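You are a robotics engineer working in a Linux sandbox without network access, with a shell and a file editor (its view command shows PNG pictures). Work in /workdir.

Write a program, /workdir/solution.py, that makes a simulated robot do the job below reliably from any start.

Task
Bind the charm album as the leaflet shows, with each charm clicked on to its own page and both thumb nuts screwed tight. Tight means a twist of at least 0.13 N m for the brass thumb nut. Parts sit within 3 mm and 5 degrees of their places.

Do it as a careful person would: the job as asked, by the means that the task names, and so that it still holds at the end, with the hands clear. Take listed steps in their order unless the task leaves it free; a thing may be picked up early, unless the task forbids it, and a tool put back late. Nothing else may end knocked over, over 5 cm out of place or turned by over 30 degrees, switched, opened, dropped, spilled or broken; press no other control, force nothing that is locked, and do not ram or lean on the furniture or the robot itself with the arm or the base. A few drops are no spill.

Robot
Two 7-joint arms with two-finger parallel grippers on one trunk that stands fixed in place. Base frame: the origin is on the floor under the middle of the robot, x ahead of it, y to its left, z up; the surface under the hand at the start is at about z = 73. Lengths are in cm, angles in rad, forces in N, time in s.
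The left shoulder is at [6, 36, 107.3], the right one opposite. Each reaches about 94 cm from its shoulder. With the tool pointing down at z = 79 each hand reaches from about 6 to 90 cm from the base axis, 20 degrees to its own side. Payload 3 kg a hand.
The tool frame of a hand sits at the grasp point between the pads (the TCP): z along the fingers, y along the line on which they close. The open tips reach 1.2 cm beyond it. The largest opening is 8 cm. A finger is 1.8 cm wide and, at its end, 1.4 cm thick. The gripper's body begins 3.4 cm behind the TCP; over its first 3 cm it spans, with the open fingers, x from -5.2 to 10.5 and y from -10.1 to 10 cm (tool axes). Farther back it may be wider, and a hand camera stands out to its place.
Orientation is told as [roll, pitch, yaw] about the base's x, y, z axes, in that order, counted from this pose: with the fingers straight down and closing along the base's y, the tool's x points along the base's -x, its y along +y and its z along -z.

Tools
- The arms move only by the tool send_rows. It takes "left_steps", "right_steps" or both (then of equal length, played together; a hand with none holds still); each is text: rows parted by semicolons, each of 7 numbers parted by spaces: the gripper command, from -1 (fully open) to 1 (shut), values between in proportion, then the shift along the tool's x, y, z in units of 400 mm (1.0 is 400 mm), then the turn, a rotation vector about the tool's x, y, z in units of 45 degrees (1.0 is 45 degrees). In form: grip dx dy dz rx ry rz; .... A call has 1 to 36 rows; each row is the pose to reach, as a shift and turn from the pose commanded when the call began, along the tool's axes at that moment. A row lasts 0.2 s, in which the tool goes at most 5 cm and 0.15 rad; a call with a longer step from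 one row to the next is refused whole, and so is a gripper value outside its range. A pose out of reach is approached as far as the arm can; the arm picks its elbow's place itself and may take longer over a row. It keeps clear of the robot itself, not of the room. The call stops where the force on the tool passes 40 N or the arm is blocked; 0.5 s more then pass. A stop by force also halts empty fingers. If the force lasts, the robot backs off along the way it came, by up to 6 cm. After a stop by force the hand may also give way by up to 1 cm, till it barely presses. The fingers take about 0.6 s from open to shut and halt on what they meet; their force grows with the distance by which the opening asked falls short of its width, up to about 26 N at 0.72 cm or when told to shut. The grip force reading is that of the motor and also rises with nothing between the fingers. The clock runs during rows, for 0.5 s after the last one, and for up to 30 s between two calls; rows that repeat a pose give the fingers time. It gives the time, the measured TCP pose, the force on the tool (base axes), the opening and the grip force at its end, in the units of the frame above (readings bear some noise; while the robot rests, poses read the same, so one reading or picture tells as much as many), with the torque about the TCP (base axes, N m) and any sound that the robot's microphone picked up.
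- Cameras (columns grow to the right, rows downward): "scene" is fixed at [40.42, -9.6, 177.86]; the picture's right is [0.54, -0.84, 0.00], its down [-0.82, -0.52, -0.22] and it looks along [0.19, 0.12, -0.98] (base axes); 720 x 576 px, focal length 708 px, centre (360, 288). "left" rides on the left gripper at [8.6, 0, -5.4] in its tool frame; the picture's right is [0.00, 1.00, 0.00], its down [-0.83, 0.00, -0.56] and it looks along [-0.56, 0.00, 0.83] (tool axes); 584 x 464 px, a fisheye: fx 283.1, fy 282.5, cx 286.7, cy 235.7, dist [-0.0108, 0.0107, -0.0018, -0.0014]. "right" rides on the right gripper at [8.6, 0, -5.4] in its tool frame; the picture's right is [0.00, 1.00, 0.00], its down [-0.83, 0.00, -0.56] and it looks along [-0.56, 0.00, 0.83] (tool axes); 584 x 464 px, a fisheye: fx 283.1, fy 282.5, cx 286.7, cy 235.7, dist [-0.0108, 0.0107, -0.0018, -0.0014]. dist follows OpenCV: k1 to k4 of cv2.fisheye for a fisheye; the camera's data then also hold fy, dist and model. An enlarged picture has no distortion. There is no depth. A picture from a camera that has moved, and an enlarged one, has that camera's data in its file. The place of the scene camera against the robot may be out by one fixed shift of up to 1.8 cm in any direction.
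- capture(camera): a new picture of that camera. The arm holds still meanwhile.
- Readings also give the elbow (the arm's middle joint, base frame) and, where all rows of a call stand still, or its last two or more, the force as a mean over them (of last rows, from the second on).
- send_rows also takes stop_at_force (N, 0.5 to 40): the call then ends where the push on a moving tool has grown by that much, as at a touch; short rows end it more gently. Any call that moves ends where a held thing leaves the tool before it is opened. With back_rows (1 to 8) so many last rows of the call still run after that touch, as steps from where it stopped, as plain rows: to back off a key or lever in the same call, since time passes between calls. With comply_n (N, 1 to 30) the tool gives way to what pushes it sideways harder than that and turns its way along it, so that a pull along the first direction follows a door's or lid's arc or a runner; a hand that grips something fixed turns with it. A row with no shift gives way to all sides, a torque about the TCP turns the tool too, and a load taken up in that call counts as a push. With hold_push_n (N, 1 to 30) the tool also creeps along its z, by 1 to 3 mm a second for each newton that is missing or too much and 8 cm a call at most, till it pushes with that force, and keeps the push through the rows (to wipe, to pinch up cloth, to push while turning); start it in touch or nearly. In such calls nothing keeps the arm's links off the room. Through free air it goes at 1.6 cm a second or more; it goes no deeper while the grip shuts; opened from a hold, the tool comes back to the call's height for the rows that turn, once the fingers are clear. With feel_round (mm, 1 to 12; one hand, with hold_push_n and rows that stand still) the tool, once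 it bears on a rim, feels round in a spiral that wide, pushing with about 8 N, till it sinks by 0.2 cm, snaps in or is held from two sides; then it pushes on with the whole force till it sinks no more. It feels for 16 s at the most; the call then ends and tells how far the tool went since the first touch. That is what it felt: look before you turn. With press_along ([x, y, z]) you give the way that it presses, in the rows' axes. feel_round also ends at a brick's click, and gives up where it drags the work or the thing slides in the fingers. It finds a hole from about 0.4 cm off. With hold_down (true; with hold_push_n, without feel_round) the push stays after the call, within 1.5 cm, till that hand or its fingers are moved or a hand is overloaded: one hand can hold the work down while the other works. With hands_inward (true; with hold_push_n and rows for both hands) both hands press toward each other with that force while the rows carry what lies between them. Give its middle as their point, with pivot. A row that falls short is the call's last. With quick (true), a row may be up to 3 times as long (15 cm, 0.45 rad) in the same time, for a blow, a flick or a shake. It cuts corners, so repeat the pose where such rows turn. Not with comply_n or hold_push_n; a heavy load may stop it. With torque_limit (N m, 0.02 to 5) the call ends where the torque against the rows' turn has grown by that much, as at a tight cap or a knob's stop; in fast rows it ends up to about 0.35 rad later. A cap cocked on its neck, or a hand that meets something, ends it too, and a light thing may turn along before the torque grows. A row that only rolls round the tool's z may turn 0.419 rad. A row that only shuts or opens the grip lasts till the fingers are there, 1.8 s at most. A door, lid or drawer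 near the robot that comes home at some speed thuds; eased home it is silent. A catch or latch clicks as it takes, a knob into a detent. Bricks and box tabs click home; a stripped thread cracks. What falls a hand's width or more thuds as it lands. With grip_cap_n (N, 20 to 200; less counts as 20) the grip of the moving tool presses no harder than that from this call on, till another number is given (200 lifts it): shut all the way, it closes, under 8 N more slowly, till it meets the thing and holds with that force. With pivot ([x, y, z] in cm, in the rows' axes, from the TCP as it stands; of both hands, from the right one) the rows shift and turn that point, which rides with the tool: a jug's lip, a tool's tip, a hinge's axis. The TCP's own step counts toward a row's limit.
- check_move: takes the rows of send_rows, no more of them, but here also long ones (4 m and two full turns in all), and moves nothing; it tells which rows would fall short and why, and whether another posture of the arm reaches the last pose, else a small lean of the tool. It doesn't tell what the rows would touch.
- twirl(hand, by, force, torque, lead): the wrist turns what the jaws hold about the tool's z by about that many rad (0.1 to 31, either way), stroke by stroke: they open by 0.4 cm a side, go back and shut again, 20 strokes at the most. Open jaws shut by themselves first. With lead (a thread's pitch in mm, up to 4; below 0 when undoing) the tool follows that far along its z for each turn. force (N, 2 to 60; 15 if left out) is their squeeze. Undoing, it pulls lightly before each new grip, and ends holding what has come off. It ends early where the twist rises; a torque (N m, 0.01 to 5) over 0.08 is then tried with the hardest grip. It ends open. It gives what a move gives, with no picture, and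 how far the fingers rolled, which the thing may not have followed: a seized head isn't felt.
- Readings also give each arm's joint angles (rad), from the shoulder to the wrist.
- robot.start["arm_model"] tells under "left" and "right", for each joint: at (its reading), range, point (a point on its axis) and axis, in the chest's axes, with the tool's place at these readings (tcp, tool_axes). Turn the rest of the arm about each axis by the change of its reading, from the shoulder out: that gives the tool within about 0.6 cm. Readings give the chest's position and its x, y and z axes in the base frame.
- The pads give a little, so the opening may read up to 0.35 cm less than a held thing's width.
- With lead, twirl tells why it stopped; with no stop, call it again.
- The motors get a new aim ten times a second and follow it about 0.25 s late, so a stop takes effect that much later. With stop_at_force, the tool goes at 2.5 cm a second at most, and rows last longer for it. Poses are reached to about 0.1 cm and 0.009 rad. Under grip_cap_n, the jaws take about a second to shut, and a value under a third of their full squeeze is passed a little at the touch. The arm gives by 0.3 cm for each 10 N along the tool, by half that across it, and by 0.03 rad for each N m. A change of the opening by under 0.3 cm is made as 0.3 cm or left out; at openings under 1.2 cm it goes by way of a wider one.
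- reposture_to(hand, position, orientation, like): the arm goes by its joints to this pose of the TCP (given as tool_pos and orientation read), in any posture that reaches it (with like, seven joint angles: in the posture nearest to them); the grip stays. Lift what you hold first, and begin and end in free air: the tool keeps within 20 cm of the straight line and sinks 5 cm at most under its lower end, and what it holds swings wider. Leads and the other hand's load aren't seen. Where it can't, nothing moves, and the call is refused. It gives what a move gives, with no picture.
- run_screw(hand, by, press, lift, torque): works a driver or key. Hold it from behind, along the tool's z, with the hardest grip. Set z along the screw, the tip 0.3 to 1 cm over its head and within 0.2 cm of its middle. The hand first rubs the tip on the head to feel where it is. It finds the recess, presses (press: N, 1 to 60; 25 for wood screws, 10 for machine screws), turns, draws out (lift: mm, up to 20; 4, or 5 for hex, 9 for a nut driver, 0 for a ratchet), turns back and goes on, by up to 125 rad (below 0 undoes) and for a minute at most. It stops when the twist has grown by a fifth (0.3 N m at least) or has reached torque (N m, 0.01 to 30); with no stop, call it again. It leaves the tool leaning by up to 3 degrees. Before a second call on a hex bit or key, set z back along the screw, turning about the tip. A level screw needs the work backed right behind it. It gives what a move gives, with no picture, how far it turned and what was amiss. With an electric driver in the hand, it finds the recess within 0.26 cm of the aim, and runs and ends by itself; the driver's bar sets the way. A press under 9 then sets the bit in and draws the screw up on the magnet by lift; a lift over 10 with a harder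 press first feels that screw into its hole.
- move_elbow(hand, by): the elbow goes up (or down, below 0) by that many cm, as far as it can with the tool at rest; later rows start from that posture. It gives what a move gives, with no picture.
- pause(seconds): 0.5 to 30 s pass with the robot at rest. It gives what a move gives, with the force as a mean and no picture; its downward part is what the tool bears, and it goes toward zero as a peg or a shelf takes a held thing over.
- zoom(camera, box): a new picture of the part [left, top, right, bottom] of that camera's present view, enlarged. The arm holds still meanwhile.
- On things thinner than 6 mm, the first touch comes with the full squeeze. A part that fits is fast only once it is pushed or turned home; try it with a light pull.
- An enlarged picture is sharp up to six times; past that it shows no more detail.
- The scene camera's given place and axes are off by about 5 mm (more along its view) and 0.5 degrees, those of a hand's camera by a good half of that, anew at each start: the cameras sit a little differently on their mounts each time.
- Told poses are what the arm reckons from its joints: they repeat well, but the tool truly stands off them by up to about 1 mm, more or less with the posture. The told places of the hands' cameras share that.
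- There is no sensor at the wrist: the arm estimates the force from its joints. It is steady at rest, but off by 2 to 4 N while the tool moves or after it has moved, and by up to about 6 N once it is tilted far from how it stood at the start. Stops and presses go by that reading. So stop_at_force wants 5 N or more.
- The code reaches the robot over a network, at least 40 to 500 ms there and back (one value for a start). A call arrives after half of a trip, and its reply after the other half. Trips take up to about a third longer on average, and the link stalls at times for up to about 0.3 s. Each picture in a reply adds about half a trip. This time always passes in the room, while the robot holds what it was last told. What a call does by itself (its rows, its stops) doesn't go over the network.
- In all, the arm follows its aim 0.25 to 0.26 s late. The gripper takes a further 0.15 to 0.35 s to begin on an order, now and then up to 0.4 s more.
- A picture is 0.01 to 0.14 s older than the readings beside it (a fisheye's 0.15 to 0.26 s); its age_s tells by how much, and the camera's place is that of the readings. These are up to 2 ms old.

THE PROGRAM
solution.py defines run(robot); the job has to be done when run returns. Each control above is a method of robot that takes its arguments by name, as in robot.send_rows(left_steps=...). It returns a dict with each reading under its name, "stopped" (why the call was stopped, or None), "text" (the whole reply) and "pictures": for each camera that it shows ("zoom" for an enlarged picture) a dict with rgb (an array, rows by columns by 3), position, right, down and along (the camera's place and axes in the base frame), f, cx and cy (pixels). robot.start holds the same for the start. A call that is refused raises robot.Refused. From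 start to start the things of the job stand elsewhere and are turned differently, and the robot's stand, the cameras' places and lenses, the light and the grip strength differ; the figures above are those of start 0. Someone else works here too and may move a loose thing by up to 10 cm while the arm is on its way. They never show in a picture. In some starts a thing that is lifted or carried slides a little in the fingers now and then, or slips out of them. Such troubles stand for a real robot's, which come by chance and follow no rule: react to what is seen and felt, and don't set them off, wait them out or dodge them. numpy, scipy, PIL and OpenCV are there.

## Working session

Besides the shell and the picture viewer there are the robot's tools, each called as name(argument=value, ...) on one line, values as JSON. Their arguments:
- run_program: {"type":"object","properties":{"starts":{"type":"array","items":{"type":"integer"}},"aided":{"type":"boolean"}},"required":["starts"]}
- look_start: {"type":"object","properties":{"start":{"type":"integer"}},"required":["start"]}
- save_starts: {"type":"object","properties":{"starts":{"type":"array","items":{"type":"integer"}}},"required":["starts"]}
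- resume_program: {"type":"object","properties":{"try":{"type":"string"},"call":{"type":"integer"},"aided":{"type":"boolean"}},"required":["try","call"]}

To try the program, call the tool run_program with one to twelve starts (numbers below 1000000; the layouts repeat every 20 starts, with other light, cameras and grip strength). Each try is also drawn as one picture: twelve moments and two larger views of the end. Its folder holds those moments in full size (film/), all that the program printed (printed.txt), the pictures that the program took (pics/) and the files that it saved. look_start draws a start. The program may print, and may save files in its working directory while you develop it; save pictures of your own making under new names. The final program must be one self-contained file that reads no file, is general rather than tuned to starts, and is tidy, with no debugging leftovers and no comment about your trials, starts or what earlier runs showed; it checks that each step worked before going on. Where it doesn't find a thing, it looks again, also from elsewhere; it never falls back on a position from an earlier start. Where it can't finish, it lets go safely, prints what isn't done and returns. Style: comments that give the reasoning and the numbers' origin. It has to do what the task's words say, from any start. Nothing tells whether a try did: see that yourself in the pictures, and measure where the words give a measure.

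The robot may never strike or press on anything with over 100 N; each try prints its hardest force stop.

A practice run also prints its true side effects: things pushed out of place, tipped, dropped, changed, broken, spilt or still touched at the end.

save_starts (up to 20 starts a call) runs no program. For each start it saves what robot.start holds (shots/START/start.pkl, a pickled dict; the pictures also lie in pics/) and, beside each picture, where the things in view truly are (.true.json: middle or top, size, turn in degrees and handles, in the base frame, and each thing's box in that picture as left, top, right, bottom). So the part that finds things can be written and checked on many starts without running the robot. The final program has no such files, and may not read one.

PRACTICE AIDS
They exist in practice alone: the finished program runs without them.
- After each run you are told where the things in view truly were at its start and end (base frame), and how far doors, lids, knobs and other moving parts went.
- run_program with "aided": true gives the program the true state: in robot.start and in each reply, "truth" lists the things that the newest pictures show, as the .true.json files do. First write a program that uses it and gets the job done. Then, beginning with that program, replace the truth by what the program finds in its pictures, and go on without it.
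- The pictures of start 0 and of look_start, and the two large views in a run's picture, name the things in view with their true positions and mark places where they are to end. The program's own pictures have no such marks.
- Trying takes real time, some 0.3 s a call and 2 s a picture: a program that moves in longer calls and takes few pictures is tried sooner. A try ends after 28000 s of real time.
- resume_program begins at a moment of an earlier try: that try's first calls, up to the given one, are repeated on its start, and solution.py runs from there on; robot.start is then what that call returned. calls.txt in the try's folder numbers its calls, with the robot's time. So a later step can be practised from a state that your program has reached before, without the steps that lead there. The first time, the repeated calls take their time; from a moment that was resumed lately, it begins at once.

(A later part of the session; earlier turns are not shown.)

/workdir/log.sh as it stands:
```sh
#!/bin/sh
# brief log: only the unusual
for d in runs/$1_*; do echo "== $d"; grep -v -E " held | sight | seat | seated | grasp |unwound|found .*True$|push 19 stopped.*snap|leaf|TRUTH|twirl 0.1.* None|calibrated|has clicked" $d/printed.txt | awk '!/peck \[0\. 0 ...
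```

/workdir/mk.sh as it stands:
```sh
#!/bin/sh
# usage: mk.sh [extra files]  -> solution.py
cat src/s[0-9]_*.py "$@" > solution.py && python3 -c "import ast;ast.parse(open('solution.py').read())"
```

```bash
cd /workdir && cat src/s8_job.py
```

```text
# --------------------------------------------------------------------------- the job

# Six ways round, each followed by its opposite, so that the loose back cover is not walked to one side.
AROUND = at_height(polar(1, (0, 180, 60, 240, 120, 300)))
# The posts' pitch as measured, in cm.
PITCH = 0.075
# Twists in N m. The pads slip on a nut at about 0.18, and the reading is off by up to 0.04. So a nut is run
# down to less than that, cinched till the pads slip, and proved with a little more than the 0.13 asked.
RUN_DOWN, CINCH, PROOF = 0.15, 0.25, 0.14
# Jaws 0.45 cm clear of a nut also clear the other post; a TCP 0.9 cm over its middle keeps the tips off the page.
NUT_OPENING, NUT_BITE = 2 * NUT.radius + 0.9, 0.9
# A mishap can cost a step three or four tries: to find the part, lay it down, take it anew and turn it over.
TRIES = 12


class Job(Arms):
    """Takes the parts one by one and binds them."""

    upset = False

    # ----- taking and laying down

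    def plan(self, part):
        return plans(part, self.hands, self.bench.seat(part), self.bench.terrain(without=[part]))

    def choose(self, parts):
        """Of parts that are alike: the one in hand or mislaid, else one that the album will wall in, or an easy one."""
        def cost(part):
            if part.held or part.last is not None and part.frame is None:
                return -100.0
            if part.frame is None:
                return 200.0
            ease = next((grasp.cost for grasp in self.plan(part)), 100.0)
            haste = 30 * (part.last is not None) + 15 * self.is_walled_in(part, len(LEAVES))
            return ease + min(12.0, apart(part.frame, self.bench.album)[0]) - haste

        loose = [part for part in parts if not part.bound]
        return loose[0] if len(loose) == 1 else min(loose, key=cost)

    def approach(self, part):
        """Brings a hand over a part, checks that it lies as thought, and gives the grasp for it."""
        for _ in range(5):
            options = self.plan(part)
            if not options or len(part.failed) > 2:
                self.make_room(part)
                continue
            grasp, planned = options[0], part.frame
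            grasp.hand.opening = min(OPEN, grasp.width + 2 * grasp.spare)
            self.travel(grasp.hand, raised(grasp.tool, 3.5))
            sighted = self.sight(grasp.hand, part)
            if not (sighted or self.inspect(part)):
                self.seek(part)
            part.frame = alike(part.shape, part.frame, planned)
            if np.less(apart(planned, part.frame), (0.4, 6)).all():
                grasp = grasp._replace(tool=part.frame @ inv(planned) @ grasp.tool)
                if not sighted:
                    self.travel(grasp.hand, raised(grasp.tool, 3.5))
                return grasp
        raise Trouble(f"the {part.name} can't be measured well enough")

    def take(self, part):
        """Picks a part up, and gives the hand that holds it."""
        for hand in self.hands:
            if hand.part:
                self.lay_down(hand)
        if part.frame is None or part.rough and not self.inspect(part):
            self.seek(part)
        grasp = self.approach(part)
        hand, aside = grasp.hand, pose(way_out(part, grasp, self.bench))
        debug("grasp", part.name, hand.side, grasp.cost, grasp.width, grasp.spare, hand.wrist(grasp.tool), tilt(grasp.tool), grasp.load[:3, 3], aside[:3, 3])
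        hand.move(raised(grasp.tool, 1.3), step=1.2)
        # A page's wall is only 0.3 cm high, so tips that can't get under it go on till they touch.
        shallow = part.shape is PAGE and self.bench.terrain([part]).lift(grasp.tool, grasp.width) > -0.12
        hand.touch(raised(grasp.tool, -0.15 * shallow), step=0.45)
        if hand.tool[2, 3] > grasp.tool[2, 3] + 0.25:
            part.failed.append(grasp.tool)
            for other in self.bench.loose():
                other.rough |= norm((other.frame - part.frame)[:2, 3]) < other.shape.radius + part.shape.radius + 2
            raise Trouble(f"the fingers met something beside the {part.name}")
        hand.part, hand.load, hand.width = part, grasp.load, grasp.width
        part.frame, part.held, part.balked = None, True, 0
        hand.move(aside @ hand.tool, aside @ raised(hand.tool, 2.5), step=1.0, grip=SHUT)
        if not hand.holds():
            part.failed.append(grasp.tool)
        hand.check_grip()
        self.weigh_up(hand)
        return hand

    def hand_with(self, part):
        return next((hand for hand in self.hands if hand.part is part), None) or self.take(part)

    def let_go(self, hand, frame):
        part, hand.part = hand.part, None
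        part.frame, part.held = frame, False
        self.rise(hand, grip=min(OPEN, max(hand.width, hand.gap) + 2 * RELEASE))

    def lay_down(self, hand):
        """Lays the held part on a free spot of the board, if it can on one from which it goes straight on."""
        part, bench = hand.part, self.bench
        options = list(islice(resting_places(part, hand, bench), 0, 60, 5))
        if not options:
            raise Trouble(f"there is no room to lay the {part.name} down")
        now, later = bench.terrain(), bench.terrain(more=[bench.stack_solid(len(LEAVES))])

        def serves(option):
            lying = copy(part)
            lying.frame = option[1]
            return any(direct_plans(lying, bench.seat(part), now, grasps(lying, self.hands, later)[:30]))

        tool, frame = next(filter(serves, options), options[0])
        debug("lay down", part.name, apply(inv(bench.board), frame[:3, 3]), tilt(tool @ hand.load))
        self.travel(hand, raised(tool, 1.5))
        hand.touch(tool, step=0.45)
        part.rough, part.last = not (is_flat(hand.tool @ hand.load) and hand.holds()), frame[:3, 3]
        self.let_go(hand, frame)

    def turn_over(self, giver):
        """Passes a part that is held the wrong way up to the other hand, face to face, and gives that hand."""
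        part, board = giver.part, self.bench.board
        taker = next(hand for hand in self.hands if hand is not giver)
        # Both tools lie level, rolled by 45 degrees so that their jaws cross; each then needs 10 cm under it.
        lying = -45 * giver.sign, (-giver.sign * np.pi / 2, 0, 0)
        self.travel(giver, tool_pose((board[0, 3] - 10, 0, board[2, 3] + 14), *lying))
        self.weigh_up(giver)
        frame = giver.tool @ giver.load
        # A nut is narrower than a finger, so round it the two hands' tips can't pass each other.
        depth = max(1.0, 2 * TIP + 0.1 - giver.load[2, 3]) if part.shape is NUT else 1.0
        tool = tool_pose(frame[:3, 3] + depth * giver.tool[:3, 2], 45 * taker.sign, np.negative(lying[1]))
        width = 2 * np.abs(part.shape.solid @ frame[:3, :3].T @ tool[:3, 1]).max()
        taker.opening = width + 1.4
        self.travel(taker, tool @ pose((0, 0, -6)))
        try:
            taker.move(tool @ pose((0, 0, -1.5)), step=1.5)
            taker.touch(tool)
            debug("meet", change(tool, taker.tool), width, view=taker.look(frame[:3, 3], 3.0), shape=part.shape, frame=frame)
            taker.move(taker.tool, grip=SHUT)
            taker.part, taker.load, taker.width = part, inv(taker.tool) @ frame, width
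        finally:
            leaver = giver if taker.holds() else taker
            debug("met", taker.gap, taker.reply[taker.side + "_wrist_force"], taker.holds())
            leaver.part = None
            leaver.move(leaver.tool @ pose((0, 0, -8)), step=2.0, grip=width + 1.4)
        if leaver is taker:
            raise Trouble(f"the {taker.side} hand gets no hold of the {part.name}")
        self.weigh_up(taker)
        return taker

    def shove(self, part, hand, start, stop, end):
        """Pushes a part along with the shut fingertips, and finds it again."""
        debug("shove", part.name, hand.side, apply(inv(self.bench.board), [start[:3, 3], stop[:3, 3]]), hand.wrist(start))
        hand.opening = SHUT
        self.travel(hand, raised(start, 2.5))
        hand.touch(start, stop, step=0.45)
        part.lose(end)
        self.rise(hand, 1.0)
        self.seek(part)

    def make_room(self, part):
        """For a part that no hand gets at: pushes it into the open, or moves the neighbour that bars the way."""
        bench = self.bench
        part.failed.clear()
        options = shoves(part, self.hands, bench)
        if options:
            # Each time another way is tried.
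            part.shoved += 1
            return self.shove(part, *options[5 * (part.shoved - 1) % len(options)])
        others = sorted((other for other in bench.loose() if other is not part),
                        key=lambda other: (other.shape is PAGE, apart(other.frame, part.frame)[0]))
        for other in others:
            if (apart(other.frame, part.frame)[0] < 12 and self.plan(other)
                    and grasps(part, self.hands, bench.terrain(without=[part, other]))):
                return self.lay_down(self.take(other))
        # It may be no part at all but a piece of the leaflet, so the search starts afresh.
        bench.doubted.append(part.frame[:3, 3])
        part.lose(None)
        raise Trouble(f"no hand can get at the {part.name}")

    def is_walled_in(self, part, level):
        """Whether no hand could get at a part, or at a nut upright, once the album has that many leaves."""
        if part.frame is None or apart(part.frame, self.bench.album)[0] > 16:
            return False
        terrain = self.bench.terrain([part] + self.bench.pages[:level], [self.bench.stack_solid(level)])
        return not any(part.shape is not NUT or is_flat(grasp.tool) for grasp in grasps(part, self.hands, terrain))

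    def regain(self):
        """After a mishap: lifts the hands clear, and notes what has left the jaws or sits wrongly in them."""
        for hand in self.hands:
            place = hand.part and (hand.tool @ hand.load)[:3, 3]
            # The jaws are set first: left shut on a nut that is on its thread, they would lift the album.
            self.rise(hand, 2.0 if hand.reply["stopped"] else 0.0, grip=hand.opening)
            if hand.part and not hand.holds():
                hand.move(raised(hand.tool, 1.0))
                if hand.gap < 0.2:
                    hand.part.lose(place)
                    hand.part = None
                elif not hand.holds():
                    hand.width = hand.gap
                    self.lay_down(hand)

    def persist(self, step, *arguments, tries=TRIES):
        """Tries a step till it has worked, and gathers up after each mishap."""
        for hand in self.hands:
            hand.beyond.clear()
        for _ in range(tries):
            try:
                if self.upset:
                    self.regain()
                    self.upset = False
                return step(*arguments)
            # A fit can also break down on a useless picture; the next try takes new ones.
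            except (Trouble, ValueError, cv2.error) as trouble:
                print(f"Trying again: {trouble}.")
                last, self.upset = trouble, True
        raise Trouble(last)

    # ----- putting parts on the album

    def way_in(self, hand):
        """The tool's pose with the held part on its seat, and how far over that it has to stop."""
        bench, part = self.bench, hand.part
        way = placing(part, hand, hand.load, hand.width, bench.seat(part), bench.terrain())
        if way is None or part.balked > 2:
            self.lay_down(hand)
            raise Trouble(f"the {part.name} has to be taken anew to go on the album")
        return way[1:]

    def peck(self, hand, tool, end, enough):
        """Lowers the held part to end cm over its seat; it counts as on once it is under enough.

        Where it lands on a tip, it lifts and tries round about, 0.15 cm aside, which is what the pointed
        tips forgive. Where it catches on the ledge, it is rocked to and fro under a light push.
        """
        def height():
            hand.check_grip()
            return hand.tool[2, 3] - tool[2, 3]

        level = entry(hand.part)
        for aim in [tool] + [pose(0.15 * way) @ tool for way in AROUND]:
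            above = raised(aim, level + 0.25)
            hand.touch(raised(hand.tool, max(0.0, level + 0.25 - height())), above, above, raised(aim, end))
            debug("peck", (aim - tool)[:2, 3], (hand.tool - aim)[:2, 3], height(), level, end, hand.reply[hand.side + "_wrist_force"])
            if height() < max(enough, level - 0.5):
                break
        # The arm gives 0.05 cm for each newton, so these depths push with 4 to 10 N.
        for sway, depth in ((0.2, 0.2), (0.3, 0.35), (0.3, 0.5)):
            if enough <= height() < level - 0.5:
                low = raised(aim, height() - depth)
                hand.move(low, *[pose(sway * way) @ low for way in AROUND], low, step=0.25, stop_at_force=25)
                debug("rock", sway, (hand.tool - low)[:3, 3], height(), hand.reply["stopped"] and hand.reply["stopped"][:20], hand.reply[hand.side + "_wrist_force"])
                hand.touch(raised(aim, end))
                debug("rocked", height())
        if height() >= enough:
            raise Trouble(f"the {hand.part.name} doesn't go on")

    def set_on(self, hand):
        """Brings the held part down over its posts or its pin."""
        part = hand.part
        part.balked += 1
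        self.find_seat(hand, self.way_in(hand)[0])
        self.travel(hand, raised(self.way_in(hand)[0], entry(part) + 1.0))
        self.weigh_up(hand)
        tool, short = self.way_in(hand)
        if np.greater(apart(hand.tool, raised(tool, entry(part) + 1.0)), (0.5, 4)).any():
            self.travel(hand, raised(tool, entry(part) + 1.0))
        if len(part.shape.holes) > 1:
            self.peck(hand, tool, short + 0.05, short + 0.3)
        else:
            self.peck(hand, tool, -0.4, entry(part) / 2)
        # The hand may also have come down because the part gave way between the pads.
        self.weigh_up(hand)
        seat, frame = raised(self.bench.seat(part), short), hand.tool @ hand.load
        if apart(seat, frame)[0] > 0.6 or tilt(frame) > 7:
            raise Trouble(f"the {part.name} has shifted in the fingers")

    def is_seated(self, hand, part):
        """Looks at a part's seat. If it isn't well on it, notes where it is instead, or that it is lost."""
        seat = self.bench.seat(part)
        hole = pose((part.shape.holes[0, 0], 0, 0))
        for count in (1, 2):
            views = self.looks(hand, apply(seat, part.shape.solid), hand.tool, count, margin=1.5)
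            frame, share = fit_seated(part, seat, views)
            debug("seated", part.name, share, change(seat @ hole, frame @ hole), view=views, shape=part.shape, frame=frame)
            if share > 0.5 and apart(seat @ hole, frame @ hole)[0] < 0.45 and twisted(part.shape, seat, frame) < 4.5:
                # One picture tells height and tilt less well than the stack's own measures do.
                part.frame = levelled(frame, seat[2, 3])
                return True
        if share > 0.5:
            part.frame = frame
        else:
            part.lose(seat[:3, 3])
        return False

    @staticmethod
    def push_home(hand):
        """Pushes down till a charm snaps, which takes 12 to 22 N.

        The arm passes a stop by some 4 N, and must stay under the 40 N at which it backs off by itself
        and would pull the charm off again.
        """
        for push in (19, 27):
            if "snap" not in hand.sounds:
                stopped = hand.move(raised(hand.tool, -push / 14), step=0.15, stop_at_force=push)
                debug("push", push, str(stopped)[:18], hand.sounds, hand.tool[:3, 3], hand.reply[hand.side + "_wrist_force"])
                if not stopped:
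                    hand.move(raised(hand.tool, push / 14 - 0.25), step=0.5)

    def tap_down(self, hand, part):
        """Presses with the shut fingertips on a charm, or between the posts on a strip or a page that hangs there."""
        seat, terrain = self.bench.seat(part), self.bench.terrain(without=[part])
        top = apply(seat, (part.shape.holes[0, 0], 0, part.shape.thick / 2))
        tools = [tool_pose(top + UP * TIP, heading(seat) + side) for side in ((0, 180) if part.page else (90, -90))]
        tool = min(tools, key=lambda tool: (not hand.reaches(tool), strain(hand, tool)))
        hand.opening = SHUT
        self.travel(hand, raised(tool, entry(part) + 0.5))
        hand.touch(raised(tool, max(0.0, terrain.body_lift(tool))), step=0.45)
        if part.page:
            self.push_home(hand)
        self.rise(hand)

    def thread(self, parts):
        """Puts a strip or a page over both posts."""
        part = self.choose(parts)
        # One that slipped out over the posts may have slid down them.
        fell = part.frame is None and not part.held and part.last is not None
        if fell and norm((part.last - self.bench.seat(part)[:3, 3])[:2]) < 1.5:
            hand = self.nearest(tool_pose(part.last))
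        else:
            hand = self.hand_with(part)
            self.set_on(hand)
            self.let_go(hand, self.bench.seat(part))
        for _ in range(3):
            if self.is_seated(hand, part):
                part.bound = True
                return
            if part.frame is None:
                self.seek(part)
                break
            self.tap_down(hand, part)
        raise Trouble(f"the {part.name} isn't down on the album")

    def click(self, charm):
        """Presses a charm on to its page's pin till it snaps; the charm under that page bears the push."""
        hand = self.hand_with(charm)
        # Held askew by over 11 degrees it is laid down and taken anew before it is turned over.
        if hand.load[2, 2] > 0.98:
            hand = self.turn_over(hand)
        hand.sounds.clear()
        self.set_on(hand)
        self.push_home(hand)
        self.let_go(hand, self.bench.seat(charm))
        if "snap" not in hand.sounds:
            # It may have slid up the pads till the fingers themselves bore the push.
            self.tap_down(hand, charm)
        if "snap" not in hand.sounds:
            raise Trouble(f"the {charm.name} doesn't click")
        charm.bound = self.is_seated(hand, charm) or charm.frame is not None
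        if "pop" in hand.sounds or not charm.bound:
            charm.bound = False
            raise Trouble(f"the {charm.name} has come off again")

    def start_nut(self, nut, down):
        """Sets a nut on its post, and gives the hand that is round it."""
        hand = self.hand_with(nut)
        self.set_on(hand)
        seat, tight = self.bench.seat(nut), self.bench.album @ down
        if (hand.tool @ hand.load)[2, 3] > seat[2, 3] - 0.2:
            hand.part, nut.held, nut.frame = None, False, seat
            return hand
        # Its faces look alike, but from one of them it slides over the thread without taking it.
        # It is gripped anew by its upper half, which leaves the lower to the other hand.
        hand.move(raised(hand.tool, tight[2, 3] + TIP + 0.1 - hand.tool[2, 3]), grip=NUT_OPENING)
        hand.load, nut.balked = inv(hand.tool) @ tight, 0
        hand.move(raised(hand.tool, 2.0), step=1.0, grip=SHUT)
        hand.check_grip()
        self.turn_over(hand)
        raise Trouble(f"the {nut.name} had to be turned over")

    @staticmethod
    def twirl(hand, nut, tight, by, torque):
        """Turns the nut at the jaws by that many rad at most. Says whether it met that twist."""
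        # The strokes let the hand wander by a millimetre, so it is set on the nut's axis again.
        over = pose(nut.frame[:3, 3] + UP * NUT_BITE, hand.tool[:3, :3])
        if hand.opening != SHUT or apart(hand.tool, over)[0] > 0.25:
            hand.move(over, step=0.3, grip=NUT_OPENING, stop_at_force=7)
        hand.opening = NUT_OPENING
        stopped = hand.note(hand.ask("twirl", hand=hand.side, by=by, force=15, torque=torque, lead=10 * PITCH))
        sunk = hand.reply["fingers rolled"] * PITCH / (2 * np.pi)
        nut.frame = raised(tight, max(0.0, nut.frame[2, 3] - tight[2, 3] - sunk))
        debug("twirl", torque, stopped, hand.reply["fingers rolled"], hand.reply["strokes"], (hand.tool - nut.frame)[:3, 3], hand.gap, hand.sounds)
        return "torque asked" in str(stopped)

    def run_down(self, hand, nut, tight):
        """Turns a nut down, some 40 rad, and says whether a fresh short turn then proves it tight."""
        for _ in range(12):
            # A weak grip may slip before the twist is met, so it also goes on once the nut should be down.
            if self.twirl(hand, nut, tight, 5.2, RUN_DOWN) or apart(nut.frame, tight)[0] < 0.01:
                self.twirl(hand, nut, tight, 1.2, CINCH)
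                if self.twirl(hand, nut, tight, 1.0, PROOF):
                    return True
        return False

    def screw(self, nuts, foot):
        """Sets a nut on the post at that foot and turns it down tight. One that is on it is never pulled."""
        bench = self.bench
        for nut in nuts:
            nut.seat = nut.seat if nut.bound else nut_seat(foot)
        top, down = bench.album @ nut_seat(foot), pose((*foot, STACK + NUT.thick / 2))
        nut = next((nut for nut in nuts if nut.frame is not None and apart(nut.frame, top)[0] < 0.9), None)
        if nut:
            tool = tool_pose(nut.frame[:3, 3] + UP * NUT_BITE, heading(bench.album) + 90)
            hand = self.nearest(tool)
            hand.opening = NUT_OPENING
            self.travel(hand, raised(tool, 2.0))
        else:
            nut = self.choose(nuts)
            hand = self.start_nut(nut, down)
        tight = bench.album @ down
        reached = self.run_down(hand, nut, tight)
        self.rise(hand, grip=NUT_OPENING)
        views = self.looks(hand, nut.solid(), hand.tool, 2, margin=1.2)
        frame, share = locate(NUT, views, [raised(tight, z) for z in np.arange(-0.2, 1.0, 0.1)],
                              grid(span(0.3, 0.1), span(0.3, 0.1), [0]), LEVEL * (1, 1, 3, 10, 10, 1), guess=nut.frame)
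        debug("nut", share, change(tight, frame), view=views, shape=NUT, frame=frame)
        if share > 0.45:
            nut.frame = frame
        elif not reached:
            nut.lose(top[:3, 3])
            self.seek(nut)
        # The pictures give its height to 0.1 cm, and half of its way down the thread is 0.25.
        nut.bound = reached and nut.frame[2, 3] < tight[2, 3] + 0.25
        if not nut.bound:
            raise Trouble(f"the {nut.name} isn't tight on the album")

    # ----- the whole

    def move_aside(self, part):
        if part.held or part.frame is None or apart(part.frame, self.bench.album)[0] < 16:
            self.lay_down(self.hand_with(part))

    def bind_album(self):
        bench = self.bench
        self.survey()
        for part in sorted((part for part in bench.loose() if part.rough), key=lambda part: part.frame[1, 3]):
            self.persist(self.inspect, part)
        for level, part in [*enumerate(bench.charms, 1), *((len(LEAVES), part) for part in bench.nuts + bench.strips)]:
            # Such a strip is simply used first. If a part can't be moved now, it may be once others are gone.
            if self.is_walled_in(part, level) and not (part.shape is STRIP and self.plan(part)):
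                with suppress(Trouble):
                    self.persist(self.move_aside, part, tries=3)
        for level, (page, charm) in enumerate(zip(bench.pages, bench.charms)):
            debug("leaf", level, job=self)
            for strip in bench.strips:
                strip.seat = strip.seat if strip.bound else strip_seat(level)
            self.persist(self.thread, bench.strips)
            self.persist(self.thread, [page])
            self.persist(self.click, charm)
            print(f"The {page.name} is on its strip, and the {charm.name} has clicked on to it.")
        for foot in PAGE.holes[:2]:
            debug("nut", foot, job=self)
            self.persist(self.screw, bench.nuts, foot)
            print(f"A thumb nut is down on the album and bears {PROOF} N m.")

    def clear_hands(self):
        """Lays down what a hand still holds, at worst right under it, and takes both hands away from the work."""
        for hand in self.hands:
            if hand.part:
                with suppress(Trouble):
                    self.lay_down(hand)
            if hand.part:
                hand.touch(raised(hand.tool, self.bench.board[2, 3] + TABLE_Z - hand.tool[2, 3]), step=0.45)
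                self.let_go(hand, hand.tool @ hand.load)
            if hand.is_out():
                self.travel(hand, hand.home)


def run(robot):
    job = Job(robot)
    try:
        job.bind_album()
    except Trouble as trouble:
        print(f"Giving up: {trouble}.")
    if job.bench.board is not None:
        try:
            job.persist(job.clear_hands)
        except Trouble as trouble:
            print(f"The hands are not clear: {trouble}.")
    left = [part.name for part in job.bench.parts if not part.bound]
    print("Not done: " + ", ".join(left) + "." if left else "The album is bound and both nuts are tight.")
```

```bash
cd /workdir && ./mk.sh exp/dbg.py && wc -l solution.py && cat exp/dbg.py
```

```text
2245 solution.py

import pickle
np.set_printoptions(precision=2,suppress=True,linewidth=170)
_N=[0]; _T=[0.0]; LIMIT=2200
_note=Hand.note
def _noted(self,reply):
    _T[0]=reply['time']
    if _T[0]>LIMIT: raise SystemExit('dev time limit')
    return _note(self,reply)
Hand.note=_noted
def change(a,b): return untwist(inv(a)@b)*(1,1,1,57.3,57.3,57.3)
def debug(*a,view=None,shape=None,frame=None,job=None,**extra):
    tag='    '
    if job is not None:
        b=job.bench
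        pickle.dump(dict(board=b.board,album=b.album,leaflet=b.leaflet,parts=[{k:v for k,v in vars(p).items() if k not in('shape','page')} for p in b.parts],hands=[dict(mount=h.mount,opening=h.opening,beyond=h.beyond) for h in job.hands]),open('state_%04d.pkl'%_T[0],'wb'))
    if view is not None:
        ims=[]; vs=view if isinstance(view,list) else [view]
        for v in vs:
            im=v.rgb[...,::-1].copy()
            if shape is not None and frame is not None:
                P,_=visible_edges(shape,frame,v)
                for u in v.project(apply(frame,P)): cv2.circle(im,tuple(int(x) for x in u*16),20,(255,0,255),-1,cv2.LINE_AA,4)
            ims.append(im)
        _N[0]+=1; tag='d%03d'%_N[0]
        hh=max(i.shape[0] for i in ims)
        cv2.imwrite(tag+'_'+a[0]+'.jpg',np.hstack([np.pad(i,((0,hh-i.shape[0]),(0,0),(0,0))) for i in ims]))
        pickle.dump(dict(views=[(dict(v.picture,rgb=None,png=cv2.imencode('.jpg',v.rgb,[1,97])[1]),v.camera,v.screens) for v in vs],frame=frame,args=a,**extra),open(tag+'.pkl','wb'))
    print('%4d'%_T[0],tag,*[round(float(x),2) if isinstance(x,(float,np.floating)) else np.array(x) if isinstance(x,(tuple,list)) else x for x in a])
```

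run_program(starts=[110,118])

```text
start 110: the program ran to its end; ended at 1253 s after 442 calls; force stops 0; side effects: none; picture: runs/034_start110/film.png
truly, at the start (base frame, cm): spine strip middle [70.5, 33.1, 74.5], turned -70.0 degrees; blue tag page middle [74.0, -18.0, 75.5], turned -90.0 degrees; spine strip middle [59.4, 8.3, 74.5], turned 15.0 degrees; yellow tag page middle [64.5, 22.0, 75.5], turned -90.0 degrees; spine strip middle [51.3, 27.3, 74.5], turned -91.0 degrees; green tag page middle [55.0, -18.0, 75.5], turned -90.0 degrees; spine strip middle [76.9, -4.0, 74.5], turned -16.0 degrees; pink tag page middle [74.0, 22.0, 75.5], turned -90.0 degrees; spine strip middle [49.9, 5.4, 74.5], turned 180.0 degrees; black album cover middle [64.5, -18.0, 75.5], turned -90.0 degrees; gold ring charm middle [76.2, 9.4, 74.5], turned -112.0 degrees; purple flower charm middle [70.7, -26.4, 74.5], turned -170.0 degrees; white hexagon charm middle [76.7, 34.5, 74.5], turned -60.0 degrees; teal sun charm middle [76.9, 41.5, 74.5], turned -1.0 degrees; red cog charm middle [59.0, -35.4, 74.5], turned -97.0 degrees; brass thumb nut middle [49.4, -5.3, 74.6], turned -158.0 degrees
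truly, at the end (base frame, cm): spine strip middle [66.0, 7.4, 78.4], turned -90.0 degrees; blue tag page middle [66.1, 2.1, 76.0], turned -89.0 degrees; spine strip middle [66.1, 7.3, 75.1], turned 90.0 degrees; yellow tag page middle [66.1, 2.1, 77.1], turned -89.0 degrees; spine strip middle [66.0, 7.4, 76.2], turned -89.0 degrees; green tag page middle [66.0, 2.1, 78.2], turned -90.0 degrees; spine strip middle [66.1, 7.4, 79.5], turned -90.0 degrees; pink tag page middle [66.0, 2.1, 79.3], turned -90.0 degrees; spine strip middle [66.0, 7.3, 77.3], turned 90.0 degrees; black album cover middle [66.0, 2.1, 80.4], turned -90.0 degrees; gold ring charm middle [66.2, -0.3, 76.2], turned -113.0 degrees; purple flower charm middle [66.2, -0.3, 77.3], turned -147.0 degrees; white hexagon charm middle [66.1, -0.3, 78.4], turned -91.0 degrees; teal sun charm middle [66.0, -0.3, 79.5], turned -3.0 degrees; red cog charm middle [66.0, -0.3, 80.7], turned -90.0 degrees; brass thumb nut middle [64.0, 7.4, 80.8], turned -180.0 degrees
d103 sight thumb nut 0.89 [0.07 0.03 0.  ]
 887      grasp thumb nut left 2.26 1.76 0.7 [-15.01  63.82] 0.0 [0.  0.  0.9] [0. 0. 0.]
 893 d104 held thumb nut 0.95 [0.02 0.   0.9 ] [-0.02  0.01  0.   -0.04 -0.   -0.  ] 1.7 27.4
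Trying again: the thumb nut is not in the left hand as it should be.
 907 d105 seek thumb nut
 907      found thumb nut 1.27 [-3.19  6.63 -0.05] 0.0 1.0 True
 913 d106 inspected thumb nut 0.93 0.92 0.0
 920 d107 sight thumb nut 0.96 [ 0.03 -0.01  0.  ]
 920      grasp thumb nut left 12.05 1.76 0.7 [-150.51  -80.9 ] 10.0 [-0.    0.    1.05] [0. 0. 0.]
 926 d108 held thumb nut 1.0 [-0.   -0.    0.98] [0.01 0.01 0.07 0.08 0.2  0.01] 1.7 26.5
 926      lay down thumb nut [ -4.   -12.5   -0.05] 0.22
Trying again: the thumb nut has to be taken anew to go on the album.
 943 d109 sight thumb nut 0.88 [-0.01 -0.01  0.  ]
 943      grasp thumb nut left 2.2 1.76 0.7 [-44.99  32.24] 0.0 [-0.   0.   0.9] [0. 0. 0.]
 950 d110 held thumb nut 0.93 [-0.02  0.01  0.88] [ 0.02 -0.01  0.02  0.18 -0.08  0.01] 1.7 27.0
 956 d111 seat 0.98 [ 0.02 -0.04 -0.02 -0.01 -0.   -0.  ]
 959 d112 held thumb nut 0.98 [0.   0.01 0.87] [-0.01  0.02  0.01  0.18 -0.09  0.  ] 1.7 27.0
 962      peck [0. 0.] [ 0.02 -0.04] 0.18 0.37 -0.4 [-0.7  2.2 -1.2]
 962 d113 held thumb nut 0.97 [-0.    0.01  0.87] [ 0.   -0.   -0.    0.21  0.62  0.  ] 1.7 27.0
 981      twirl 0.15 None 5.2 3 [0.01 0.04 1.16] 2.83 ['snap']
1010      twirl 0.15 None 5.2 3 [-0.07 -0.05  0.95] 2.8 ['snap']
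1031      twirl 0.15 None 5.2 3 [ 0.07 -0.01  0.94] 2.8 ['snap']
1060      twirl 0.15 None 5.2 3 [-0.12  0.02  0.97] 2.77 ['snap']
1089      twirl 0.15 None 5.2 3 [-0.06 -0.03  0.96] 2.67 ['snap']
1110      twirl 0.15 None 5.2 3 [-0.11  0.03  0.91] 2.77 ['snap']
1138      twirl 0.15 None 5.2 3 [0.02 0.   0.94] 2.77 ['snap']
1164      twirl 0.15 the twist at the wrist rose to the torque asked for 1.66 4 [ 0.05 -0.1   0.9 ] 2.7 ['snap']
1174      twirl 0.25 None 1.2 2 [ 0.03 -0.01  0.92] 2.83 ['snap']
1191      twirl 0.14 None 0.99 2 [-0.04 -0.04  0.89] 2.8 ['snap']
1205      twirl 0.15 the twist at the wrist rose to the torque asked for 0.04 2 [ 0.   -0.03  0.89] 2.77 ['snap']
1216      twirl 0.25 None 1.2 2 [ 0.03 -0.01  0.9 ] 2.8 ['snap']
1238      twirl 0.14 the twist at the wrist rose to the torque asked for 0.37 2 [-0.01  0.    0.95] 2.77 ['snap']
1244 d114 nut 0.82 [ 0.04  0.02  0.07 -0.18  0.11  0.81]
A thumb nut is down on the album and bears 0.14 N m.
The album is bound and both nuts are tight.

start 118: the program ran to its end; ended at 1083 s after 392 calls; force stops 0; side effects: none; picture: runs/034_start118/film.png
truly, at the start (base frame, cm): spine strip middle [42.6, 11.2, 74.5], turned -50.0 degrees; blue tag page middle [64.0, -18.0, 75.5], turned -90.0 degrees; spine strip middle [65.3, 12.3, 74.5], turned 92.0 degrees; yellow tag page middle [54.5, 22.0, 75.5], turned -90.0 degrees; spine strip middle [64.0, 3.7, 74.5], turned 175.0 degrees; green tag page middle [45.0, -18.0, 75.5], turned -90.0 degrees; spine strip middle [40.3, 32.5, 74.5], turned -90.0 degrees; pink tag page middle [64.0, 22.0, 75.5], turned -90.0 degrees; spine strip middle [45.9, 20.1, 74.5], turned -7.0 degrees; black album cover middle [54.5, -18.0, 75.5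], turned -90.0 degrees; gold ring charm middle [40.9, 22.2, 74.5], turned -52.0 degrees; purple flower charm middle [56.6, -26.0, 74.5], turned 12.0 degrees; white hexagon charm middle [54.9, 41.0, 74.5], turned 176.0 degrees; teal sun charm middle [69.4, 28.4, 74.5], turned -99.0 degrees; red cog charm middle [47.7, -0.4, 74.5], turned -14.0 degrees; brass thumb nut middle [67.6, -1.2, 74.6], turned -97.0 degrees
truly, at the end (base frame, cm): spine strip middle [56.1, 7.2, 76.2], turned -90.0 degrees; blue tag page middle [56.2, 1.9, 76.0], turned -89.0 degrees; spine strip middle [56.0, 7.2, 79.5], turned 90.0 degrees; yellow tag page middle [56.1, 2.0, 77.1], turned -90.0 degrees; spine strip middle [56.0, 7.2, 75.1], turned 90.0 degrees; green tag page middle [56.1, 2.0, 78.2], turned -90.0 degrees; spine strip middle [56.1, 7.3, 77.3], turned -90.0 degrees; pink tag page middle [56.1, 2.0, 79.3], turned -90.0 degrees; spine strip middle [56.0, 7.3, 78.4], turned -90.0 degrees; black album cover middle [56.0, 2.0, 80.4], turned -90.0 degrees; gold ring charm middle [56.2, -0.5, 76.2], turned -53.0 degrees; purple flower charm middle [56.1, -0.4, 77.3], turned 30.0 degrees; white hexagon charm middle [56.1, -0.4, 78.4], turned 150.0 degrees; teal sun charm middle [56.1, -0.4, 79.5], turned -91.0 degrees; red cog charm middle [56.0, -0.4, 80.7], turned -19.0 degrees; brass thumb nut middle [58.0, 7.3, 80.8], turned -122.0 degrees
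eck [0. 0.] [ 0.01 -0.  ] 0.08 0.37 -0.4 [-1.1 -0.1  0.1]
 593 d096 held thumb nut 0.89 [0.   0.01 0.9 ] [-0.   -0.   -0.   -0.02  0.15 -0.02] 1.66 33.3
 612      twirl 0.15 None 5.2 3 [-0.04  0.01  1.  ] 2.78 ['snap']
 640      twirl 0.15 None 5.2 3 [-0.12 -0.03  0.92] 2.78 ['snap']
 669      twirl 0.15 None 5.2 4 [-0.06  0.05  0.86] 2.77 ['snap']
 690      twirl 0.15 None 5.2 3 [-0.03  0.04  0.97] 2.77 ['snap']
 718      twirl 0.15 None 5.2 3 [-0.1   0.05  0.8 ] 2.77 ['snap']
 739      twirl 0.15 None 5.2 3 [-0.08  0.02  0.95] 2.78 ['snap']
 761      twirl 0.15 None 5.2 2 [0.06 0.03 0.84] 2.78 ['snap']
 785      twirl 0.15 the twist at the wrist rose to the torque asked for 1.13 3 [0.02 0.04 0.94] 2.78 ['snap']
 795      twirl 0.25 None 1.2 2 [-0.02  0.    0.95] 2.72 ['snap']
 809      twirl 0.14 the twist at the wrist rose to the torque asked for 0.19 2 [ 0.01 -0.06  0.88] 2.78 ['snap']
 815 d097 nut 0.71 [ 0.04  0.01  0.04  0.25  0.39 -1.28]
A thumb nut is down on the album and bears 0.14 N m.
 815      nut [-5.3  2. ]
 827 d098 sight thumb nut 0.89 [0.03 0.03 0.  ]
 827      grasp thumb nut right 2.29 1.76 0.7 [145.74  71.28] 0.0 [-0.  -0.   0.9] [0. 0. 0.]
 833 d099 held thumb nut 0.98 [ 0.01 -0.    0.88] [ 0.01 -0.    0.02  0.22  0.24  0.  ] 1.68 33.2
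 839 d100 seat 0.92 [ 0.1  -0.02  0.01  0.01  0.   -0.  ]
 842 d101 held thumb nut 0.96 [ 0.01 -0.    0.88] [ 0.   -0.    0.   -0.16  0.13  0.  ] 1.68 32.9
 845      peck [0. 0.] [0.05 0.04] 0.07 0.37 -0.4 [-0.1  0.2  2.1]
 845 d102 held thumb nut 0.98 [0.02 0.   0.87] [ 0.   -0.01  0.01  0.02  0.11 -0.  ] 1.68 32.7
 864      twirl 0.15 None 5.2 3 [0.07 0.07 0.96] 2.8 ['snap']
 884      twirl 0.15 None 5.2 3 [ 0.01 -0.06  0.87] 2.78 ['snap']
 912      twirl 0.15 None 5.2 3 [-0.02 -0.01  0.96] 2.78 ['snap']
 941      twirl 0.15 None 5.2 3 [ 0.   -0.04  0.83] 2.78 ['snap']
 962      twirl 0.15 None 5.2 3 [ 0.05 -0.03  0.94] 2.78 ['snap']
 990      twirl 0.15 None 5.2 3 [ 0.04 -0.03  0.95] 2.77 ['snap']
1019      twirl 0.15 None 5.2 3 [-0.03 -0.04  0.95] 2.78 ['snap']
1035      twirl 0.15 the twist at the wrist rose to the torque asked for 1.12 3 [0.01 0.   0.83] 2.78 ['snap']
1052      twirl 0.25 None 1.2 2 [ 0.01 -0.03  0.91] 2.69 ['snap']
1071      twirl 0.14 the twist at the wrist rose to the torque asked for 0.04 2 [ 0.02 -0.03  0.9 ] 2.78 ['snap']
1077 d103 nut 0.63 [ 0.02  0.01  0.03 -0.06 -0.26 -1.1 ]
A thumb nut is down on the album and bears 0.14 N m.
The album is bound and both nuts are tight.
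```

```bash
cd /workdir && ./log.sh 034; grep -E "twirl" runs/034_start110/printed.txt | head -20; ls runs/034_start110 | grep -v -E "^d[0-9]|state"
```

```text
== runs/034_start110
  45      board [65.99  2.06 74.72] -89.94 True
Trying again: the spine strip is not in the left hand as it should be.
 397 d057 seek spine strip
 404 d058 inspected spine strip 1.0 0.86 0.0
 598      nut [-5.3 -2. ]
 829      twirl 0.15 the twist at the wrist rose to the torque asked for 0.96 3 [ 0.05 -0.03  0.96] 2.77 ['snap']
 840      twirl 0.25 None 1.2 2 [ 0.02 -0.05  0.87] 2.7 ['snap']
 854      twirl 0.14 the twist at the wrist rose to the torque asked for 0.19 2 [ 0.04 -0.01  0.88] 2.8 ['snap']
 860 d100 nut 0.79 [ 0.02  0.02  0.1   0.16 -0.1   0.08]
A thumb nut is down on the album and bears 0.14 N m.
 860      nut [-5.3  2. ]
 874      lay down thumb nut [-0.   -9.5  -0.05] 0.29
Trying again: the thumb nut has to be taken anew to go on the album.
Trying again: the thumb nut is not in the left hand as it should be.
 907 d105 seek thumb nut
 913 d106 inspected thumb nut 0.93 0.92 0.0
 926      lay down thumb nut [ -4.   -12.5   -0.05] 0.22
Trying again: the thumb nut has to be taken anew to go on the album.
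1164      twirl 0.15 the twist at the wrist rose to the torque asked for 1.66 4 [ 0.05 -0.1   0.9 ] 2.7 ['snap']
1174      twirl 0.25 None 1.2 2 [ 0.03 -0.01  0.92] 2.83 ['snap']
1205      twirl 0.15 the twist at the wrist rose to the torque asked for 0.04 2 [ 0.   -0.03  0.89] 2.77 ['snap']
1216      twirl 0.25 None 1.2 2 [ 0.03 -0.01  0.9 ] 2.8 ['snap']
1238      twirl 0.14 the twist at the wrist rose to the torque asked for 0.37 2 [-0.01  0.    0.95] 2.77 ['snap']
1244 d114 nut 0.82 [ 0.04  0.02  0.07 -0.18  0.11  0.81]
A thumb nut is down on the album and bears 0.14 N m.
The album is bound and both nuts are tight.
== runs/034_start118
  43      board [56.    1.96 74.75] -89.95 True
  43      found teal sun 1.1 [-26.41  13.35  -0.16] 2.04 1.0 False
  63 d001 inspected teal sun 0.82 0.98 0.36
 129      rock 0.2 [ 0.   -0.03 -0.02] 4.36 None [ 0.5 -1.3  1.5]
 132      rocked 1.8
 198      rock 0.2 [ 0.   -0.01 -0.05] 4.05 None [-2.4 -1.  -2.6]
 202      rocked 0.96
 406      rock 0.2 [ 0.03  0.01 -0.04] 1.89 None [-2.2 -0.6 -0.7]
 408      rocked 0.09
 562      nut [-5.3 -2. ]
 785      twirl 0.15 the twist at the wrist rose to the torque asked for 1.13 3 [0.02 0.04 0.94] 2.78 ['snap']
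 795      twirl 0.25 None 1.2 2 [-0.02  0.    0.95] 2.72 ['snap']
 809      twirl 0.14 the twist at the wrist rose to the torque asked for 0.19 2 [ 0.01 -0.06  0.88] 2.78 ['snap']
 815 d097 nut 0.71 [ 0.04  0.01  0.04  0.25  0.39 -1.28]
A thumb nut is down on the album and bears 0.14 N m.
 815      nut [-5.3  2. ]
1035      twirl 0.15 the twist at the wrist rose to the torque asked for 1.12 3 [0.01 0.   0.83] 2.78 ['snap']
1052      twirl 0.25 None 1.2 2 [ 0.01 -0.03  0.91] 2.69 ['snap']
1071      twirl 0.14 the twist at the wrist rose to the torque asked for 0.04 2 [ 0.02 -0.03  0.9 ] 2.78 ['snap']
1077 d103 nut 0.63 [ 0.02  0.01  0.03 -0.06 -0.26 -1.1 ]
A thumb nut is down on the album and bears 0.14 N m.
The album is bound and both nuts are tight.
 647      twirl 0.15 None 5.2 3 [-0.03  0.04  0.98] 2.77 ['snap']
 676      twirl 0.15 None 5.2 3 [-0.03 -0.06  0.94] 2.77 ['snap']
 705      twirl 0.15 None 5.2 4 [-0.07 -0.09  0.83] 2.77 ['snap']
 726      twirl 0.15 None 5.2 3 [-0.12 -0.05  0.87] 2.77 ['snap']
 754      twirl 0.15 None 5.2 3 [-0.11 -0.05  0.94] 2.77 ['snap']
 783      twirl 0.15 None 5.2 4 [-0.07 -0.08  0.94] 2.77 ['snap']
 804      twirl 0.15 None 5.2 3 [-0.01 -0.03  0.99] 2.77 ['snap']
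 829      twirl 0.15 the twist at the wrist rose to the torque asked for 0.96 3 [ 0.05 -0.03  0.96] 2.77 ['snap']
 840      twirl 0.25 None 1.2 2 [ 0.02 -0.05  0.87] 2.7 ['snap']
 854      twirl 0.14 the twist at the wrist rose to the torque asked for 0.19 2 [ 0.04 -0.01  0.88] 2.8 ['snap']
 981      twirl 0.15 None 5.2 3 [0.01 0.04 1.16] 2.83 ['snap']
1010      twirl 0.15 None 5.2 3 [-0.07 -0.05  0.95] 2.8 ['snap']
1031      twirl 0.15 None 5.2 3 [ 0.07 -0.01  0.94] 2.8 ['snap']
1060      twirl 0.15 None 5.2 3 [-0.12  0.02  0.97] 2.77 ['snap']
1089      twirl 0.15 None 5.2 3 [-0.06 -0.03  0.96] 2.67 ['snap']
1110      twirl 0.15 None 5.2 3 [-0.11  0.03  0.91] 2.77 ['snap']
1138      twirl 0.15 None 5.2 3 [0.02 0.   0.94] 2.77 ['snap']
1164      twirl 0.15 the twist at the wrist rose to the torque asked for 1.66 4 [ 0.05 -0.1   0.9 ] 2.7 ['snap']
1174      twirl 0.25 None 1.2 2 [ 0.03 -0.01  0.92] 2.83 ['snap']
1191      twirl 0.14 None 0.99 2 [-0.04 -0.04  0.89] 2.8 ['snap']
calls.txt
film
film.png
pics
printed.txt
solution.py
```

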